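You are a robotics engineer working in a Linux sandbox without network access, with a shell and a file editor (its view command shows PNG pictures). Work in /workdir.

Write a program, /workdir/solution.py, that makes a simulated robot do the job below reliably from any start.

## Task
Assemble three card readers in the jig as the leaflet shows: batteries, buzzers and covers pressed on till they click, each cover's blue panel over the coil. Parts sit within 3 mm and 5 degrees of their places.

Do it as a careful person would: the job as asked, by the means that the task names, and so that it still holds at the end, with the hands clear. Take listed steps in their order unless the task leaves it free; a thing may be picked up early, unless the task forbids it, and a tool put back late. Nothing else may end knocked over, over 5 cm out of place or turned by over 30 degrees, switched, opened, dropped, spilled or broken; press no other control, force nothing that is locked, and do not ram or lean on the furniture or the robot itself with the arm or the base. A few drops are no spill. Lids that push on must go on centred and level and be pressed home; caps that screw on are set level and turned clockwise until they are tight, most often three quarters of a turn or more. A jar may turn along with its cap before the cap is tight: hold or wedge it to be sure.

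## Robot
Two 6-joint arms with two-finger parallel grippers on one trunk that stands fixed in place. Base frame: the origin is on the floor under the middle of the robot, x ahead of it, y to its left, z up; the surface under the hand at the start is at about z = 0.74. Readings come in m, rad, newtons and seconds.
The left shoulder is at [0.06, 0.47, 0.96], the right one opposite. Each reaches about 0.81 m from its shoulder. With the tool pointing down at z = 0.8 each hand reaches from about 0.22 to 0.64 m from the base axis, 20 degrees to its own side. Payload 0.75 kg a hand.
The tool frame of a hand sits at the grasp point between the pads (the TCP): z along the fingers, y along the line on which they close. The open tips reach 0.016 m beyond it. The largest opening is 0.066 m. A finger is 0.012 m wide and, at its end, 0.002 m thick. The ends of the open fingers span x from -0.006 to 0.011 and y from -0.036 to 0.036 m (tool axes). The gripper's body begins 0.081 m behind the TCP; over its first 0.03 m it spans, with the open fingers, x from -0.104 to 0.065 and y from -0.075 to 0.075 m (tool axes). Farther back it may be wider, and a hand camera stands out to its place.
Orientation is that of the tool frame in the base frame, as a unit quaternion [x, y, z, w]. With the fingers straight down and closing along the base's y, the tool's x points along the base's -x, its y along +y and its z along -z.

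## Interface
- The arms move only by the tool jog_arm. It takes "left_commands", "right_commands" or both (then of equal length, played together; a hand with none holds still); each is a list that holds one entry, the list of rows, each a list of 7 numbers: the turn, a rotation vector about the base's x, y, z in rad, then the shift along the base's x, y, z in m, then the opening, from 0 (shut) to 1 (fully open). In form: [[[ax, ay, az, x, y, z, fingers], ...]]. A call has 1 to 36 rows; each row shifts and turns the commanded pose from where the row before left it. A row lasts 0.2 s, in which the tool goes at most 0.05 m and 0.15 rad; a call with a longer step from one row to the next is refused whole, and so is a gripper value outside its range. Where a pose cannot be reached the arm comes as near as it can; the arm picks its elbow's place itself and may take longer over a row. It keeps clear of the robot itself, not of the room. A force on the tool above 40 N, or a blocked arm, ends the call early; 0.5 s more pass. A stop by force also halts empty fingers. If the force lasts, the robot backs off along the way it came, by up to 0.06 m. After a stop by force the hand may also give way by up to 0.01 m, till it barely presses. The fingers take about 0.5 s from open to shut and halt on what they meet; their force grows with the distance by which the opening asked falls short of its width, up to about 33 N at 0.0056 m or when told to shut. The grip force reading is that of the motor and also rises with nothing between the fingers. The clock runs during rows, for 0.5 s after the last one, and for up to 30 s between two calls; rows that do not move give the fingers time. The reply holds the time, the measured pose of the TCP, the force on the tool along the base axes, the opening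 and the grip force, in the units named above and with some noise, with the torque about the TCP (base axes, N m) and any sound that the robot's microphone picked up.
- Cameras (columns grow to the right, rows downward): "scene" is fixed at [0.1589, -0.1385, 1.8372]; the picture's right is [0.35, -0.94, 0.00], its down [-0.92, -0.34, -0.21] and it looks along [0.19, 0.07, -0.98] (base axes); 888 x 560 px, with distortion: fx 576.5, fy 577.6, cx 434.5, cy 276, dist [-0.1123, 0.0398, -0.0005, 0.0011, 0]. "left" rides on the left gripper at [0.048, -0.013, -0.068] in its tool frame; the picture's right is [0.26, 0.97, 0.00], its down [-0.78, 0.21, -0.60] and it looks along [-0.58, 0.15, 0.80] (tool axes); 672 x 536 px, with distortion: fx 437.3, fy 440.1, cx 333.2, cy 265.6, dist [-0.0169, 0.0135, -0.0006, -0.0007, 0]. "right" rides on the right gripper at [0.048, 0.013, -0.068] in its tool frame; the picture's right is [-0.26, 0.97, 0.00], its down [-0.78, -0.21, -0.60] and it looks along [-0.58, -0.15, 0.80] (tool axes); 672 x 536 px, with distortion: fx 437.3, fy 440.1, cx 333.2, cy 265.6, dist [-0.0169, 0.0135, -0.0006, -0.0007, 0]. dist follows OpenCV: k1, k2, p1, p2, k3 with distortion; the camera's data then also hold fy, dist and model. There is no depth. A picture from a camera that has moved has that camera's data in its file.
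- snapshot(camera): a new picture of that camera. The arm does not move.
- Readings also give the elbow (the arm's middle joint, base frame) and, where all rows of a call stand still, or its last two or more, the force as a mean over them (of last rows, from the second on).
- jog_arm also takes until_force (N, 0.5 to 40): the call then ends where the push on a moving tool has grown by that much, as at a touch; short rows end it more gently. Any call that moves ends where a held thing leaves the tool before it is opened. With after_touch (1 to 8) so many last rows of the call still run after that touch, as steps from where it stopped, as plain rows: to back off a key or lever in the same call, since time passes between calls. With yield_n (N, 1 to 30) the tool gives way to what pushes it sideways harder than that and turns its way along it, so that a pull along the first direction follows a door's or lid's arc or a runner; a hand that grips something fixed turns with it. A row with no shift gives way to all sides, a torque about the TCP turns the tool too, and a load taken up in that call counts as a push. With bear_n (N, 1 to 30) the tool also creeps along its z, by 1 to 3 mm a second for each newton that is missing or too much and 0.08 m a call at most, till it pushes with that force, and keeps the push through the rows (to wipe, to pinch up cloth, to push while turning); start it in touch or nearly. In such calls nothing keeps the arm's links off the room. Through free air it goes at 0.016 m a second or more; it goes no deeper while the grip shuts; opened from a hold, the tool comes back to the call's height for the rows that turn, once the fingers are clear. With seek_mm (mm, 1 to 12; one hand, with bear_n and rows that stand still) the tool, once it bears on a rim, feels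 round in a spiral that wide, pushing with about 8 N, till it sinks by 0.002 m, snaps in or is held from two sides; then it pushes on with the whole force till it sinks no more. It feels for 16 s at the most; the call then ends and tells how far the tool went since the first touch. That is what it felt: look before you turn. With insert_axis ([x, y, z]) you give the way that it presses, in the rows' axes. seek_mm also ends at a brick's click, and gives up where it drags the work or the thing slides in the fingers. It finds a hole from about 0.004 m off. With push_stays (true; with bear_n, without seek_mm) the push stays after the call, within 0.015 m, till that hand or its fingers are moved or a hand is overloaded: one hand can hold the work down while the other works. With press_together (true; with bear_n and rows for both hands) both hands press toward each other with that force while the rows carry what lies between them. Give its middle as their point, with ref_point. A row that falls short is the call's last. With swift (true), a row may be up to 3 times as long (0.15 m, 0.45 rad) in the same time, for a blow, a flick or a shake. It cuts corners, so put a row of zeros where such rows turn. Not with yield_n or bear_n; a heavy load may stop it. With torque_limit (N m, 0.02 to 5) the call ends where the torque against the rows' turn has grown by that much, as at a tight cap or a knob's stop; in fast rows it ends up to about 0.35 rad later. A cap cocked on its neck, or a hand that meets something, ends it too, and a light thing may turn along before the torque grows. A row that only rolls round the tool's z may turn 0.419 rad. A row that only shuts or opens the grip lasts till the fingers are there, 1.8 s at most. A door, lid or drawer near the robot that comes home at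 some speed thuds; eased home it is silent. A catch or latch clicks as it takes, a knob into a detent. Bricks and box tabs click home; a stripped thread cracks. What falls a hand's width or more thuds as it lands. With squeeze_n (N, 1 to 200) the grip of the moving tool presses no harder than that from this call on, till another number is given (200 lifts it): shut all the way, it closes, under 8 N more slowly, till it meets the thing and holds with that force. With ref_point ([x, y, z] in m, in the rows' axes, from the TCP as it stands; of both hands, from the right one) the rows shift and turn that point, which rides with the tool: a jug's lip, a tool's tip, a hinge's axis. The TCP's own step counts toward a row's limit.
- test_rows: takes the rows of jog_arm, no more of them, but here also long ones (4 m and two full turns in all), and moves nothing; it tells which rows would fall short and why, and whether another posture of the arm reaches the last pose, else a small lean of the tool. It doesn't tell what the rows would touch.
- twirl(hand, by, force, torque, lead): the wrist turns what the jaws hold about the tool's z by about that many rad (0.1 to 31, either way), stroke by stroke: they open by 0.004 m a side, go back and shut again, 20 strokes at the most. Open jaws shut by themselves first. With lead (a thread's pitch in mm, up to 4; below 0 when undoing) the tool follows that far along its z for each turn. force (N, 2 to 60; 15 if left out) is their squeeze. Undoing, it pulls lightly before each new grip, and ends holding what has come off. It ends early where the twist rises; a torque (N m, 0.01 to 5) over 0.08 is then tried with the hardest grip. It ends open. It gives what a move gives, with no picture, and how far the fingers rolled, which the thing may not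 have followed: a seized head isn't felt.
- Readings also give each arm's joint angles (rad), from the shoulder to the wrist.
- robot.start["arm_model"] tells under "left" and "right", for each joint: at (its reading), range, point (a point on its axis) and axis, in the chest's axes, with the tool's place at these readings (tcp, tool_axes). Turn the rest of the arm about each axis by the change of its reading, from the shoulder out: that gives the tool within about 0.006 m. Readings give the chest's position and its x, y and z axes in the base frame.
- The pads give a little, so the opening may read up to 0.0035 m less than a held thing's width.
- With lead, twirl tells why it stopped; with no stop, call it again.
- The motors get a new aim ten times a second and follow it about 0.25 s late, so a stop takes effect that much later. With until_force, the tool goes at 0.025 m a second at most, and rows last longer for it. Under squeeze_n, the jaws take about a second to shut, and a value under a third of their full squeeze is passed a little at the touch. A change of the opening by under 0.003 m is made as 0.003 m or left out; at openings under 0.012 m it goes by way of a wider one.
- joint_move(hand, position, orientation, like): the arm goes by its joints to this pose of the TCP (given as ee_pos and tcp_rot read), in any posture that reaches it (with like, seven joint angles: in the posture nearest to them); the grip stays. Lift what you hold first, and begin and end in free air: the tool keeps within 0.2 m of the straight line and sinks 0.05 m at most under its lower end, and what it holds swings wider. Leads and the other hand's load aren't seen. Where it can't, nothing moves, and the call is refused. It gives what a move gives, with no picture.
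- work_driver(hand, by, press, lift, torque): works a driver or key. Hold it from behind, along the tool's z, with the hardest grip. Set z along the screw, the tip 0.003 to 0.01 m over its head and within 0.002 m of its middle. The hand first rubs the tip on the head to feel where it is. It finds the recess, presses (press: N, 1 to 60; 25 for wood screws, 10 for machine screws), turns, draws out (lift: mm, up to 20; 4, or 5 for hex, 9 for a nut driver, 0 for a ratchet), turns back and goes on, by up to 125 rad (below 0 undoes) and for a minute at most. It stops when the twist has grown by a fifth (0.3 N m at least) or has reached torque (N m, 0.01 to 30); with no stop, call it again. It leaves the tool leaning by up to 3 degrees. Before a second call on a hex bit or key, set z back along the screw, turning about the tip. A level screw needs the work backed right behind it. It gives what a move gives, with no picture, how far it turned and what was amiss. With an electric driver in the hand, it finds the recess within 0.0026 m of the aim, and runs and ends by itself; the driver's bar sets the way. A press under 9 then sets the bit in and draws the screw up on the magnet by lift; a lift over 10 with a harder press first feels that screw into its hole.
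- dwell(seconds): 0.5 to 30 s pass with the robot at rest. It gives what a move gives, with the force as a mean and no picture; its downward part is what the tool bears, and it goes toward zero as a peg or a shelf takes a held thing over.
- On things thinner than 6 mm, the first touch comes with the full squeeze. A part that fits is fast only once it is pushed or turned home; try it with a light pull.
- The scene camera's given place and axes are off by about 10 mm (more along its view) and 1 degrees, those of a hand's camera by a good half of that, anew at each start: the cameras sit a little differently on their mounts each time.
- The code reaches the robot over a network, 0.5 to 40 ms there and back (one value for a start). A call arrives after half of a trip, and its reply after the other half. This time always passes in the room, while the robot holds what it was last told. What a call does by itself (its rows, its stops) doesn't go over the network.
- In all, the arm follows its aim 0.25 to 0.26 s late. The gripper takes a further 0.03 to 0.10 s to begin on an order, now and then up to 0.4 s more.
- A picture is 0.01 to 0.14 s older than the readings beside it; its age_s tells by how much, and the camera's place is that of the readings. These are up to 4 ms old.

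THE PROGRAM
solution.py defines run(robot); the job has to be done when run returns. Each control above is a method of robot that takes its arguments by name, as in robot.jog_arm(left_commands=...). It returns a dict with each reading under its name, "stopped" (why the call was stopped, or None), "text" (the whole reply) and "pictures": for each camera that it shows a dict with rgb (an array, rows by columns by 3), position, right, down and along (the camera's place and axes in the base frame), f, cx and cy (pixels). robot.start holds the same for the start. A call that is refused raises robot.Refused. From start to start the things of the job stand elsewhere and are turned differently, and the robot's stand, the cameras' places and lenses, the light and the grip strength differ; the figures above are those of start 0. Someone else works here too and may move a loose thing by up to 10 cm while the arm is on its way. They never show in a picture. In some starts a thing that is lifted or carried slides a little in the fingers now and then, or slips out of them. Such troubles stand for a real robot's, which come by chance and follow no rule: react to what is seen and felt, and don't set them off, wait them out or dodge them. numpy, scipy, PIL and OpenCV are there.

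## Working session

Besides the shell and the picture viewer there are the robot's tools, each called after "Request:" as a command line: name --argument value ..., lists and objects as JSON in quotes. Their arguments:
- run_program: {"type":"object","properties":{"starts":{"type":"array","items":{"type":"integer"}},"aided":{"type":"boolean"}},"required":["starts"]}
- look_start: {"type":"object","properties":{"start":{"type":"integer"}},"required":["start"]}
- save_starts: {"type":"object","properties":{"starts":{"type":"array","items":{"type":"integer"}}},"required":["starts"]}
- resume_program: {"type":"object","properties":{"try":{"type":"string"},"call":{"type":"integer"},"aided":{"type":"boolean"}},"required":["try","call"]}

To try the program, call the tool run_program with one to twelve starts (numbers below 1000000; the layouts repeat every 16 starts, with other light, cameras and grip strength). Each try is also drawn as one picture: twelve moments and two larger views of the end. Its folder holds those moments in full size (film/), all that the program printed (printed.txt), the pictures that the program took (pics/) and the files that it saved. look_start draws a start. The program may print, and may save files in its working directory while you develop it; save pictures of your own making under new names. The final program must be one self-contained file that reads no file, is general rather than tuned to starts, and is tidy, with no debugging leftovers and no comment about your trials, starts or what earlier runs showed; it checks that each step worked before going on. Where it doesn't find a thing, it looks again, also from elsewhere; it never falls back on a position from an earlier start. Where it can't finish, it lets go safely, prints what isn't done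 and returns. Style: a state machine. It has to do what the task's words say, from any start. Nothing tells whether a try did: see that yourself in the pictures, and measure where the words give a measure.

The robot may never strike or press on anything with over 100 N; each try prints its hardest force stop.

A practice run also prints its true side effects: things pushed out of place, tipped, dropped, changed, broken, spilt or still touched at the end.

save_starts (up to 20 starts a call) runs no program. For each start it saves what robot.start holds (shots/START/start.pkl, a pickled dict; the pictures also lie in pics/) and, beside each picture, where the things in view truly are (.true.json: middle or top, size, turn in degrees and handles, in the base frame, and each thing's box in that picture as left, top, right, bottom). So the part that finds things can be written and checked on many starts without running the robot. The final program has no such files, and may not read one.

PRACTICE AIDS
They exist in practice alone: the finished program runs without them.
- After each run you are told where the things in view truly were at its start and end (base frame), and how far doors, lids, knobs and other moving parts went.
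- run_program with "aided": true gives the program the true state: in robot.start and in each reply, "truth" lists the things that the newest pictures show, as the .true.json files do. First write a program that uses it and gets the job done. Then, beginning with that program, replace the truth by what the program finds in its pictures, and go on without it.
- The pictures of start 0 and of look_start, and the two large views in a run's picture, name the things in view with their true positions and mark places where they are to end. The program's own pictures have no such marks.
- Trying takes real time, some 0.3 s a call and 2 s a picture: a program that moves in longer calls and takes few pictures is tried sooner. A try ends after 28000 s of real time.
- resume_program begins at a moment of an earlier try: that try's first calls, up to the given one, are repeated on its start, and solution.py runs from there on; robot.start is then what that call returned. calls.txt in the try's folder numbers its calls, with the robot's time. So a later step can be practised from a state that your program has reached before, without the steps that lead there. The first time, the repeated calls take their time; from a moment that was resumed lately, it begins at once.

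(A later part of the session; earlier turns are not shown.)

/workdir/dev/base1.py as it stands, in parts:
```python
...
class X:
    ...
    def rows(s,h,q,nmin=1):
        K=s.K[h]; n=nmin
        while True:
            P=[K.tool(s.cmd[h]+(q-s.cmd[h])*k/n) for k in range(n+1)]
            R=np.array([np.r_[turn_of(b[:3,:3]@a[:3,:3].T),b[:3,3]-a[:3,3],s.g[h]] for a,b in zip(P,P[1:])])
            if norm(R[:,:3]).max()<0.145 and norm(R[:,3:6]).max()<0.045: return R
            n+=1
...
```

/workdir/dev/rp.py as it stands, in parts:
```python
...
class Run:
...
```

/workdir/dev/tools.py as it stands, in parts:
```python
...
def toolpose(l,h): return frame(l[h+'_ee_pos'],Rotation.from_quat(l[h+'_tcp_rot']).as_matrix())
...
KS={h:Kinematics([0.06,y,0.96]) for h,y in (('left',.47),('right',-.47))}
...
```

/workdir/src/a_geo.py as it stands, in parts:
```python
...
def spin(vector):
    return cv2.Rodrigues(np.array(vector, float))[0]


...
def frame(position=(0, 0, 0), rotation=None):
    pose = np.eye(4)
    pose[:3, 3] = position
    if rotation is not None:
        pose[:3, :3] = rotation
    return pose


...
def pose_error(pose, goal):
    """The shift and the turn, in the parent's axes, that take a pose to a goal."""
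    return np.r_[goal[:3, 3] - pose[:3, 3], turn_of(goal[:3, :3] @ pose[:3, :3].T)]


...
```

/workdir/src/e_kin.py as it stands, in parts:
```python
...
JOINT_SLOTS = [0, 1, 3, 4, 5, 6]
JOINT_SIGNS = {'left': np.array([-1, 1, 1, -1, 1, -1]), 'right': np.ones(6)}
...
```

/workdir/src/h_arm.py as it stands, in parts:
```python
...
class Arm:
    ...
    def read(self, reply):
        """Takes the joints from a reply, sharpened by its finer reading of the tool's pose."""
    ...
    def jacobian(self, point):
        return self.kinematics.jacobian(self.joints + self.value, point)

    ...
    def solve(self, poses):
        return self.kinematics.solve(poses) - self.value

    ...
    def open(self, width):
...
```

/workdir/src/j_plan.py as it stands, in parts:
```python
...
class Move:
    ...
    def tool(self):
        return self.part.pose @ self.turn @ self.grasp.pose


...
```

```bash
cd /workdir; cat >> dev/rp.py <<'E'
def readq(r,h):
    K=KS[h]; joints=np.array(r[f'{h}_joint angles'])[JOINT_SLOTS]*JOINT_SIGNS[h]; told=toolpose(r,h); w=np.repeat([6.0,0.5],3)
    J=K.jacobian(joints)*w[:,None]; e=pose_error(K.tool(joints),told)*w
    return joints+np.linalg.solve(J.T@J+np.eye(6),J.T@e)
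def motions(R):
    cmd={}; last={}; out=[]
    for e in R.log:
        a=e['args']
        if e['kind']=='joint_move':
            h=a['hand']; cmd[h]=frame(a['position'],Rotation.from_quat(a['orientation']).as_matrix()); last[h]=(KS[h].solve(cmd[h]),readq(e['reply'],h))
        elif e['kind']=='jog_arm':
            h='left' if 'left_commands' in a else 'right'; rows=np.array(a[h+'_commands'][0]); path=[]
            if h not in cmd: continue
            for r in rows: cmd[h]=frame(cmd[h][:3,3]+r[3:6],spin(r[:3])@cmd[h][:3,:3]); path.append(KS[h].solve(cmd[h]))
            q=readq(e['reply'],h); out.append(dict(n=e['n'],h=h,state=e['state'],rows=len(rows),path=np.array(path),aim=path[-1],q=q,aim0=last[h][0],q0=last[h][1],t=e['reply']['t'],grip=rows[-1,6])); last[h]=(path[-1],q)
    return out
E
cat > /tmp/a.py <<'E'
exec(open('/workdir/dev/rp.py').read())
R=Run('007_start8'); M=motions(R); f=lambda v:' '.join('%6.1f'%x for x in v*1e3)
for m in M:
    if 43<=m['n']<=59 or 97<=m['n']<=127: print(m['n'],m['rows'],'| dAim',f(m['aim']-m['aim0']),'| dq',f(m['q']-m['q0']),'| q-aim',f(m['q']-m['aim']))
E
python3 /tmp/a.py
```

```text
43 12 | dAim -431.5  184.9 -371.3   -0.3  207.6 -376.6 | dq -430.3  156.4 -371.3    2.5  220.4 -378.6 | q-aim   -0.2    5.8   13.7    2.2    5.8    1.3
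45 4 | dAim   -0.9   43.5   24.9   -0.7  -55.2   -2.4 | dq    0.2   44.6   14.4   -0.3  -58.6    0.1 | q-aim    0.9    7.0    3.2    2.6    2.4    3.8
46 1 | dAim   -1.5  -27.7  -13.8   -1.6   -0.2    0.2 | dq   -1.0   -0.2   -0.2   -3.6   -4.2   -1.8 | q-aim    1.4   34.5   16.8    0.6   -1.6    1.8
47 1 | dAim    2.4   -0.8   -1.2    5.1    7.2   -0.5 | dq   -0.6   -0.5   -8.8    1.3   10.1   -0.2 | q-aim   -1.6   34.9    9.1   -3.2    1.2    2.0
48 1 | dAim    1.7   11.4   15.4    0.9   -7.0   -0.5 | dq   -0.1   -0.5    9.2    0.4  -11.0   -0.1 | q-aim   -3.3   22.9    2.9   -3.7   -2.8    2.4
49 1 | dAim    0.2   -7.4  -14.6    0.7    6.7   -0.4 | dq    0.6    0.2   -0.3    2.1    4.9   -4.9 | q-aim   -2.9   30.5   17.2   -2.3   -4.7   -2.0
50 1 | dAim   -2.7    1.4   -1.8   -4.1   -5.1    7.6 | dq   -0.3   -0.3   -5.4   -0.4   -0.0    8.4 | q-aim   -0.6   28.8   13.6    1.4    0.4   -1.2
51 2 | dAim    0.0    0.0    0.0    0.0    0.0    0.0 | dq    0.1   -0.4   -0.4   -0.5   -0.4    0.1 | q-aim   -0.5   28.4   13.2    1.0    0.0   -1.2
53 1 | dAim    3.3   25.6   15.5   -3.5   -5.0   -6.4 | dq    0.1    1.7   10.7   -5.1   -8.8   -3.5 | q-aim   -3.6    4.5    8.4   -0.6   -3.8    1.8
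54 1 | dAim   -0.2    0.3  -15.4    7.8    6.3    6.0 | dq   -0.0    5.3   -8.6    7.0    4.9   -1.9 | q-aim   -3.5    9.4   15.2   -1.4   -5.1   -6.2
55 1 | dAim   -0.9  -28.8   13.9   -7.0   -5.4   -0.2 | dq   -0.0   -0.2   -0.4   -5.3   -0.2    8.6 | q-aim   -2.6   37.9    0.9    0.3    0.0    2.6
56 1 | dAim    1.5   -1.4    0.8    6.4    0.9   -8.1 | dq    0.5   -1.1    2.3    4.1   -1.2   -9.9 | q-aim   -3.5   38.3    2.4   -2.1   -2.0    0.7
57 1 | dAim   -2.9   -1.1  -10.5   -6.3    2.4    7.3 | dq    1.0    0.1   -0.3   -2.0    3.0    5.2 | q-aim    0.4   39.5   12.6    2.2   -1.5   -1.3
58 10 | dAim   -2.0   45.2   12.4    3.7  -24.4   -6.5 | dq   -1.9   -0.4    3.5    0.2  -18.5   -1.7 | q-aim    0.4   -6.1    3.7   -1.3    4.4    3.5
59 2 | dAim    1.5   -9.3    6.1    0.0    7.6    2.7 | dq    0.1   -0.0    0.1    0.0    0.1    0.0 | q-aim   -1.0    3.2   -2.3   -1.3   -3.1    0.8
97 3 | dAim    5.3   31.7   15.7   -1.9  -32.7    2.5 | dq    4.6   28.6    9.1   -0.7  -36.6    9.9 | q-aim   -3.4   -0.7    7.3    4.8   -1.9   -1.8
98 1 | dAim   -0.0   -0.3  -13.2    0.1    4.7   -6.0 | dq    2.1    0.9   -0.1   -2.6    1.4    0.2 | q-aim   -1.2    0.5   20.4    2.1   -5.3    4.4
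99 1 | dAim   -4.2    2.6   -0.4    0.6   -4.3   -1.0 | dq   -3.8    3.2   -5.8   -0.5    2.6   -7.2 | q-aim   -0.8    1.2   15.0    1.0    1.6   -1.8
100 1 | dAim    3.8    1.4   15.7    3.2    0.1    8.1 | dq   -0.0    2.8    6.7    2.2   -2.6    0.3 | q-aim   -4.7    2.5    6.1   -0.1   -1.1   -9.6
101 2 | dAim    0.0    0.0    0.0    0.0    0.0    0.0 | dq    0.1    0.3    0.6    0.1    0.2    0.0 | q-aim   -4.6    2.7    6.7   -0.0   -1.0   -9.6
103 1 | dAim    1.7  -27.6  -15.3   -3.9    4.3    1.9 | dq    4.6    0.2   -8.6   -0.3    2.2    4.9 | q-aim   -1.8   30.5   13.4    3.6   -3.0   -6.6
104 1 | dAim   -5.5    6.2   15.9   -1.1   -3.1   -5.5 | dq   -2.8   -0.4    1.1    0.5   -0.3    0.3 | q-aim    0.9   23.9   -1.4    5.1   -0.2   -0.8
105 1 | dAim    5.8    5.5    1.9   -1.1   -0.5   -0.7 | dq   -0.2   -0.6   11.0   -1.7   -5.7   -0.2 | q-aim   -5.0   17.8    7.8    4.5   -5.4   -0.3
106 1 | dAim    0.9   -5.1  -15.7    0.1    7.0    1.0 | dq    0.5   -0.0  -12.3   -0.2    8.9   -4.8 | q-aim   -5.5   22.9   11.2    4.2   -3.5   -6.1
107 1 | dAim    0.6   19.6   15.4    1.4   -6.9    4.5 | dq    4.1    4.6    5.6   -2.0   -2.7    8.7 | q-aim   -2.0    7.8    1.4    0.9    0.7   -1.9
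108 3 | dAim   -6.3   39.7  -16.0    2.0  -37.5   -3.3 | dq   -0.5   35.8   -0.1    1.8  -42.3   -0.3 | q-aim    3.8    3.9   17.3    0.6   -4.1    1.1
109 1 | dAim    0.0  -28.6    0.5   -4.6    5.4   -0.1 | dq   -1.7   -0.9   -1.8   -2.0    2.8   -1.8 | q-aim    2.1   31.7   14.9    3.2   -6.8   -0.6
110 1 | dAim    0.5   -0.3    3.1    6.6    0.9    4.9 | dq   -0.9   -1.2    0.4    3.7    0.8   -0.1 | q-aim    0.7   30.9   12.3    0.4   -6.9   -5.6
111 1 | dAim    1.3   14.0    4.4   -1.7   -3.3   -3.6 | dq    0.4    0.2    1.8   -0.1   -0.2    1.7 | q-aim   -0.2   17.0    9.8    1.9   -3.8   -0.2
112 1 | dAim    0.0    0.0    0.0    0.0    0.0    0.0 | dq   -0.2   -0.6    1.2    0.0   -0.6   -0.0 | q-aim   -0.4   16.4   11.0    1.9   -4.4   -0.3
113 5 | dAim    0.2  -83.8   -2.9    2.1   70.4   -7.8 | dq    0.3  -71.3    6.9    0.7   70.2  -11.2 | q-aim   -0.3   28.9   20.8    0.6   -4.7   -3.6
115 36 | dAim -565.9  114.4 -412.7  487.6 -292.0 -3996.3 | dq -564.9   97.8 -428.2  476.2 -277.6 -3985.2 | q-aim    0.6   12.3    5.3  -10.8    9.8    7.5
116 5 | dAim   -7.7  173.5 -166.2   16.0  -25.8 -119.2 | dq  -11.2  160.2 -135.8   22.4  -45.3 -129.5 | q-aim   -2.9   -1.0   35.7   -4.5   -9.6   -2.8
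118 3 | dAim   -2.6   37.8   10.3   10.8  -44.8  -21.3 | dq    0.2   38.3   -0.6    5.6  -33.9  -20.6 | q-aim   -0.2   -0.5   24.8   -9.7    1.2   -2.1
119 2 | dAim   -0.2   -1.1    2.2   -0.1   -1.9    5.4 | dq   -0.1   -0.2    2.4    6.7  -13.4   -2.0 | q-aim   -0.1    0.4   25.1   -2.9  -10.4   -9.5
120 1 | dAim   -0.2    0.3    0.1    1.8    6.3    1.0 | dq   -0.0    8.3  -13.3    0.0   19.2    7.1 | q-aim    0.2    8.5   11.8   -4.7    2.5   -3.4
121 2 | dAim   -0.2  -32.4   -4.2    0.0   -2.9   -5.0 | dq   -0.1   -0.9   -5.9   -0.1   -9.4   -2.1 | q-aim    0.2   40.0   10.1   -4.8   -4.0   -0.5
122 1 | dAim    0.4   -1.8   16.8    0.9    7.4    6.4 | dq   -0.6   -3.1   17.4    3.9    6.1    4.0 | q-aim   -0.7   38.7   10.7   -1.8   -5.2   -2.9
123 2 | dAim    0.0    0.0    0.0    0.0    0.0    0.0 | dq   -0.1   -0.4   -0.2   -0.0    0.3    1.7 | q-aim   -0.8   38.3   10.5   -1.8   -4.9   -1.2
125 2 | dAim    2.2   34.8  -15.2   -6.1  -12.1   -9.1 | dq    0.3    1.6   -8.5   -6.2   -1.8   -6.9 | q-aim   -2.7    5.1   17.2   -1.9    5.3    1.0
126 1 | dAim   -0.9    1.5   -2.2    8.2   -2.0    6.7 | dq   -0.5    1.6   -0.7    6.0   -7.5   -0.1 | q-aim   -2.3    5.1   18.7   -4.2   -0.2   -5.8
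127 5 | dAim    1.3   17.1   -0.9    3.5  -14.4  -13.6 | dq   -0.6    5.9   -1.2    8.4  -16.6   -1.7 | q-aim   -4.2   -6.1   18.4    0.8   -2.4    6.2
```

```bash
cd /workdir && wc -l src/*.py && ls dev runs
```

```text
   99 src/a_geo.py
  123 src/b_shape.py
   88 src/c_parts.py
  137 src/d_view.py
   58 src/e_kin.py
  132 src/f_find.py
  191 src/g_fit.py
  153 src/h_arm.py
  201 src/i_world.py
  286 src/j_plan.py
  260 src/k_job.py
 1728 total
dev:
base0.py
base1.py
c1.py
c2.py
cal1.pkl
cal14.pkl
cal6.pkl
ch.pkl
col.py
d1.py
e1.py
e2.py
e3.py
e4.py
e5.py
f1.py
f2.py
f3.py
f4.py
f5.py
f6.py
fing.pkl
fing2.pkl
j1.py
j2.py
j3.py
k1.py
k2.py
k3.py
k4.py
k5.py
k6.py
k7.py
kin0.py
m1.py
m2.py
m3.py
m4.py
meas_007_start1.pkl
meas_007_start8.pkl
mont.py
p1.py
parts.pkl
rec.py
rp.py
sub.py
t1.py
tools.py
w1.py

runs:
002_start0
003_start0
004_start0
005_start1
005_start14
005_start6
006_start3
006_start7
007_start1
007_start8
```

```bash
cd /workdir && cat src/a_geo.py src/b_shape.py src/c_parts.py
```

```text
import cv2
import numpy as np
from scipy.spatial.transform import Rotation

MM = 0.001
DEG = np.pi / 180
TABLE_Z = 0.74
UP = np.array([0.0, 0.0, 1.0])


# ---------------------------------------------------------------- geometry

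def spin(vector):
    return cv2.Rodrigues(np.array(vector, float))[0]


def rot_x(angle):
    return spin([angle, 0, 0])


def rot_y(angle):
    return spin([0, angle, 0])


def rot_z(angle):
    return spin([0, 0, angle])


def turn_of(matrix):
    return Rotation.from_matrix(matrix[:3, :3]).as_rotvec()


def frame(position=(0, 0, 0), rotation=None):
    pose = np.eye(4)
    pose[:3, 3] = position
    if rotation is not None:
        pose[:3, :3] = rotation
    return pose


def adjoint(pose):
    """Takes a small step (shift, turn) from the pose's own frame to its parent's."""
    rotation = pose[:3, :3]
    return np.block([[rotation, np.cross(pose[:3, 3], rotation.T).T], [np.zeros((3, 3)), rotation]])


def inv(pose):
    return frame(-pose[:3, :3].T @ pose[:3, 3], pose[:3, :3].T)


def carry(pose, points):
    return np.asarray(points) @ pose[:3, :3].T + pose[:3, 3]


def step(six):
    return frame(six[:3], spin(six[3:]))


def six_of(pose):
    return np.r_[pose[:3, 3], turn_of(pose)]


def pose_error(pose, goal):
    """The shift and the turn, in the parent's axes, that take a pose to a goal."""
    return np.r_[goal[:3, 3] - pose[:3, 3], turn_of(goal[:3, :3] @ pose[:3, :3].T)]


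def shifted(pose, shift):
    return frame(pose[:3, 3] + shift, pose[:3, :3])


def levelled(pose):
    return frame(pose[:3, 3], rot_z(yaw_of(pose)))


def spread_of(shift, turn):
    """Six standard deviations from millimetres and degrees, each given as one number or three."""
    return np.r_[np.broadcast_to(shift, 3) * MM, np.broadcast_to(turn, 3) * DEG]


def yaw_of(pose):
    return np.arctan2(pose[1, 0] - pose[0, 1], pose[0, 0] + pose[1, 1])


def tilt_of(pose):
    return np.arccos(np.clip(pose[2, 2], -1, 1))


def wrap(angle, period=2 * np.pi):
    return (angle + period / 2) % period - period / 2


def norm(vector):
    return np.linalg.norm(vector, axis=-1)


def unit(vector):
    return vector / np.maximum(norm(vector), 1e-12)[..., None]


# ------------------------------------------------------------------ shapes

PAINTS = {
    'table': (170, 142, 118), 'grey': (152, 152, 158), 'gold': (175, 140, 60), 'white': (225, 222, 220),
    'navy': (62, 80, 135), 'blue': (72, 115, 180), 'sky': (115, 175, 222), 'yellow': (215, 190, 45),
    'green': (155, 170, 110), 'pale': (185, 192, 165), 'black': (48, 46, 48), 'finger': (48, 46, 46),
    'mat': (48, 45, 58), 'shade': (120, 120, 126),
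}
PAINT_INDEX = {name: i for i, name in enumerate(PAINTS)}
PAINT_RGB = np.array(list(PAINTS.values()), float)


def rect(x0, x1, y0, y1):
    return np.array([[x0, y0], [x1, y0], [x1, y1], [x0, y1]], float)


def rounded(x0, x1, y0, y1, radius, steps=4):
    centres = rect(x0 + radius, x1 - radius, y0 + radius, y1 - radius)
    angles = np.pi * (1 + np.arange(4)[:, None] / 2 + np.linspace(0, 0.5, steps + 1))
    return (centres[:, None] + radius * np.stack([np.cos(angles), np.sin(angles)], -1)).reshape(-1, 2)


def circle(x, y, radius, steps=24):
    angles = np.arange(steps) * 2 * np.pi / steps
    return np.c_[x + radius * np.cos(angles), y + radius * np.sin(angles)]


class Shape:
    """A union of convex prisms, given in mm, with the edges that a camera can see."""

    def __init__(self):
        self.planes, self.paints, self.edges, self.sides, self.corners = [], [], [], [], []

    def prism(self, paint, outline, z0, z1, top=None, edges=True, flat=False):
        count = len(outline)
        low = np.c_[outline, np.full(count, z0)] * MM
        high = np.c_[outline if top is None else top, np.full(count, z1)] * MM
        low_next, high_next = np.roll(low, -1, 0), np.roll(high, -1, 0)
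        walls = unit(np.cross(low_next - low + high_next - high, high - low))
        self.planes.append(np.vstack([np.c_[walls, (walls * low).sum(1)], [*UP, z1 * MM], [*-UP, -z0 * MM]]))
        self.paints.append(PAINT_INDEX[paint])
        self.corners.append(np.vstack([low, high]))
        if edges:
            ups = np.tile(UP, (count, 1))
            self.edges.append(np.stack([high, high_next], 1))
            self.sides.append(np.stack([walls, ups], 1))
            if not flat:
                self.edges += [np.stack([low, low_next], 1), np.stack([low, high], 1)]
                self.sides += [np.stack([walls, -ups], 1), np.stack([walls, np.roll(walls, 1, 0)], 1)]
        return self

    def box(self, paint, x0, x1, y0, y1, z0, z1):
        return self.prism(paint, rect(*sorted((x0, x1)), *sorted((y0, y1))), z0, z1)

    def wall(self, paint, x0, x1, y0, y1, z0, z1, slope, cuts):
        """A box whose top `slope` mm are drawn in by `cuts` on its four sides."""
        outer = np.array([x0, x1, y0, y1], float)
        inner = outer + np.array(cuts) * np.sign([x1 - x0, x0 - x1, y1 - y0, y0 - y1])
        outlines = [rect(*sorted(o[:2]), *sorted(o[2:])) for o in (outer, inner)]
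        return self.prism(paint, outlines[0], z0, z1 - slope).prism(paint, outlines[0], z1 - slope, z1, outlines[1])

    def mark(self, paint, outline, z):
        return self.prism(paint, outline, z - 0.02, z + 0.03, flat=True)

    def done(self):
        self.starts = np.cumsum([0] + [len(p) for p in self.planes[:-1]])
        self.solid_of = np.repeat(np.arange(len(self.planes)), [len(p) for p in self.planes])
        self.planes = np.vstack(self.planes).astype(np.float32)
        self.paints = np.array(self.paints)
        self.edges, self.sides = np.vstack(self.edges), np.vstack(self.sides)
        corners = np.vstack(self.corners)
        self.low, self.high = corners.min(0), corners.max(0)
        self.middle, self.radius = (self.low + self.high) / 2, norm(self.high - self.low) / 2
        return self

    def distance(self, points, enough=0.02):
        """The least distance of some points from the shape, below zero inside it; never too great."""
        outside = norm(points - np.clip(points, self.low, self.high))
        near = points[outside < enough]
        if len(near) == 0:
            return outside.min()
        heights = self.planes[:, :3] @ near.T - self.planes[:, 3:]
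        return min(np.maximum.reduceat(heights, self.starts).min(), enough)

    def cast(self, origin, rays):
        """Depth, paint and normal of the first hit of each ray; the depth is infinite at a miss."""
        depth, paint, normal = np.full(len(rays), np.inf), np.zeros(len(rays), int), np.zeros((len(rays), 3))
        with np.errstate(divide='ignore', invalid='ignore'):
            a, b = (self.low - origin) / rays, (self.high - origin) / rays
            near = np.flatnonzero(np.minimum(a, b).max(1) <= np.maximum(a, b).min(1))
            if len(near) == 0:
                return depth, paint, normal
            rate = self.planes[:, :3] @ rays[near].T.astype(np.float32)
            reach = (self.planes[:, 3] - self.planes[:, :3] @ origin).astype(np.float32)[:, None] / rate
        entering = np.where(rate < 0, reach, np.float32(-9))
        leaving = np.where(rate >= 0, reach, np.float32(9))
        ends = np.r_[self.starts[1:], len(self.planes)]
        enter = np.array([entering[a:b].max(0) for a, b in zip(self.starts, ends)])
        leave = np.array([leaving[a:b].min(0) for a, b in zip(self.starts, ends)])
        enter[~((enter <= leave) & (leave > 0))] = np.inf
        solid = enter.argmin(0)
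        entering[self.solid_of[:, None] != solid] = -99
        depth[near] = np.maximum(enter.min(0), 0)
        paint[near] = self.paints[solid]
        normal[near] = self.planes[entering.argmax(0), :3]
        return depth, paint, normal

    def outline(self, eye, spacing):
        """Edge numbers and fractions along them of points on the creases and silhouettes seen from `eye`."""
        facing = np.einsum('esk,ek->es', self.sides, eye - self.edges.mean(1)) > 0
        crease = (self.sides[:, 0] * self.sides[:, 1]).sum(1) < np.cos(25 * DEG)
        shown = np.flatnonzero((facing[:, 0] != facing[:, 1]) | (facing.all(1) & crease))
        lengths = norm(self.edges[shown, 1] - self.edges[shown, 0])
        counts = np.diff(np.floor(np.r_[0, np.cumsum(lengths)] / spacing)).astype(int)
        edge = np.repeat(shown, counts)
        rank = np.arange(len(edge)) - np.repeat(np.cumsum(counts) - counts, counts)
        return edge, (rank + 0.5) / np.repeat(counts, counts)

    def along(self, edge, fraction):
        start, span = self.edges[edge, 0], self.edges[edge, 1] - self.edges[edge, 0]
        return start + fraction[:, None] * span, unit(span)


# Part frames: x to the right, y toward the coil end, z up from the underside; mm.

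NEST_PITCH = 90
PAD_TOP = 14.7


def jig_shape():
    shape = Shape().wall('blue', -135, 135, -75, 75, 0, 10, 1, (1, 1, 1, 1))
    for x in (-NEST_PITCH, 0, NEST_PITCH):
        shape.box('white', x - 20, x + 20, -46, 46, 10, PAD_TOP)
        shape.wall('yellow', x - 5, x + 5, -61.9, -49.9, 10, 21, 2.5, (1.5,) * 4)
        for a in (-1, 1):
            for b in (-1, 1):
                shape.wall('white', x + a * 27.6, x + a * 32.6, b * 40, b * 61.6, 10, 20.9, 2.8, (1.7,) * 4)
                shape.wall('white', x + a * 14, x + a * 32.6, b * 56.6, b * 61.6, 10, 20.9, 2.8, (1.7,) * 4)
    return shape.done()


def chassis_shape():
    shape, rim = Shape(), rounded(-27, 27, -56, 56, 4)
    shape.prism('grey', np.vstack([[[-27, -49], [27, -49]], rim[10:]]), 0.3, 8.9)
    shape.prism('grey', np.vstack([rim[:5], [[-6.1, -56], [-6.1, -49], [-27, -49]]]), 0.3, 8.9)
    shape.prism('grey', np.vstack([rim[5:10], [[27, -49], [6.1, -49], [6.1, -56]]]), 0.3, 8.9)
    shape.box('grey', -15.85, 15.85, -1.85, 45.9, 8.9, 11.9)
    tall, low = (8.9, 18, 1.7, (0.95,) * 4), (8.9, 13.9, 1.5, (0.72,) * 4)
    shape.wall('grey', -24.4, 24.4, 50.65, 53.4, *tall).wall('grey', -24.4, -21.65, 38, 53.4, *tall)
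    shape.wall('grey', 11.65, 24.4, 34.65, 53.4, *tall)
    for k in (-1, 1):
        shape.wall('grey', k * 21.65, k * 24.4, -9.4, 2.85, *tall).wall('grey', k * 10.1, k * 24.4, -9.4, -6.65, *tall)
        shape.wall('grey', -12.5 + k * 9.6, -12.5 + k * 11.7, -48.8, -11.4, *low)
        shape.wall('grey', -24.2, -0.8, -30.1 + k * 16.6, -30.1 + k * 18.7, *low)
        shape.wall('grey', k * 12.15, k * 24.4, -53.4, -50.4, 8.9, 14.4, 1.5, (0.9,) * 4)
        shape.mark('gold', rect(-15.5, -9.5, -32.1 + k * 11, -28.1 + k * 11), 8.9)
    shape.prism('grey', circle(12.5, -32.05, 10.85), 8.9, 14.1).mark('shade', circle(12.5, -32.05, 8.4), 14.1)
    return shape.done()


def board_shape():
    def oval(a, b):
        ring = circle(0, 0, 1)
        return np.sign(ring) * np.abs(ring) ** 0.78 * [a, b] + [-4.75, 14.35]

    shape = Shape().box('green', -21, 21, -28, 12, 0, 2.4).box('green', -21, 11.05, 12, 28, 0, 2.4)
    shape.prism('black', oval(13.35, 10.25), 2.4, 8.3).mark('pale', oval(10.15, 7.1), 8.3)
    shape.box('black', -12.2, -3.45, -18.4, -9.5, 2.4, 4.2).box('black', 9.5, 16.45, -0.5, 4.5, 2.4, 3.7)
    return shape.box('black', 7.2, 12.9, -20.9, -16.9, 2.4, 3.8).done()


def battery_shape():
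    body = rect(-9, 9, -16, 16)
    shape = Shape().prism('sky', rect(-7.8, 7.8, -14.8, 14.8), 0, 2, body).prism('sky', body, 2, 14)
    return shape.prism('sky', body, 14, 15, rect(-8.3, 8.3, -15.3, 15.3)).done()


def buzzer_shape():
    shape = Shape().prism('black', circle(0, 0, 7, 32), 0, 1.5, circle(0, 0, 8, 32))
    return shape.prism('black', circle(0, 0, 8, 32), 1.5, 14).mark('gold', circle(0, 0, 1.7, 12), 14).done()


def cover_shape():
    shape = Shape().prism('white', rounded(-27, 27, -56, 56, 4), 0.2, 21)
    shape.mark('navy', rounded(-21.9, 21.9, 11.35, 51.2, 3.9), 21)
    for y in (-26, -30, -34, -38):
        shape.mark('black', rect(6.05, 19.05, y - 0.6, y + 0.6), 21)
    return shape.done()


def leaflet_shape():
    return Shape().prism('white', rect(-210, 210, -60, -55), 0.5, 295, rect(-210, 210, 19, 24)).done()


def finger_section(opening, back):
    """The outline of one finger, `back` mm behind its tip, in the tool's frame."""
    return rect(-1.53 - 0.36 * back, 8.5 + 0.2 * back, opening / 2 + 0.1 * back, opening / 2 + 1.67 + 0.43 * back)


def fingers_shape(opening):
    shape = Shape()
    for side in (1, -1):
        tip, middle, root = ((finger_section(opening / MM, back) * [1, side])[::side] for back in (0, 46, 66))
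        shape.prism('finger', middle, -30, 16, tip).prism('finger', root, -50, -30, middle, edges=False)
    return shape.done()


SHAPES = {'jig': jig_shape(), 'leaflet': leaflet_shape(), 'chassis': chassis_shape(), 'board': board_shape(),
          'battery': battery_shape(), 'buzzer': buzzer_shape(), 'cover': cover_shape()}
```

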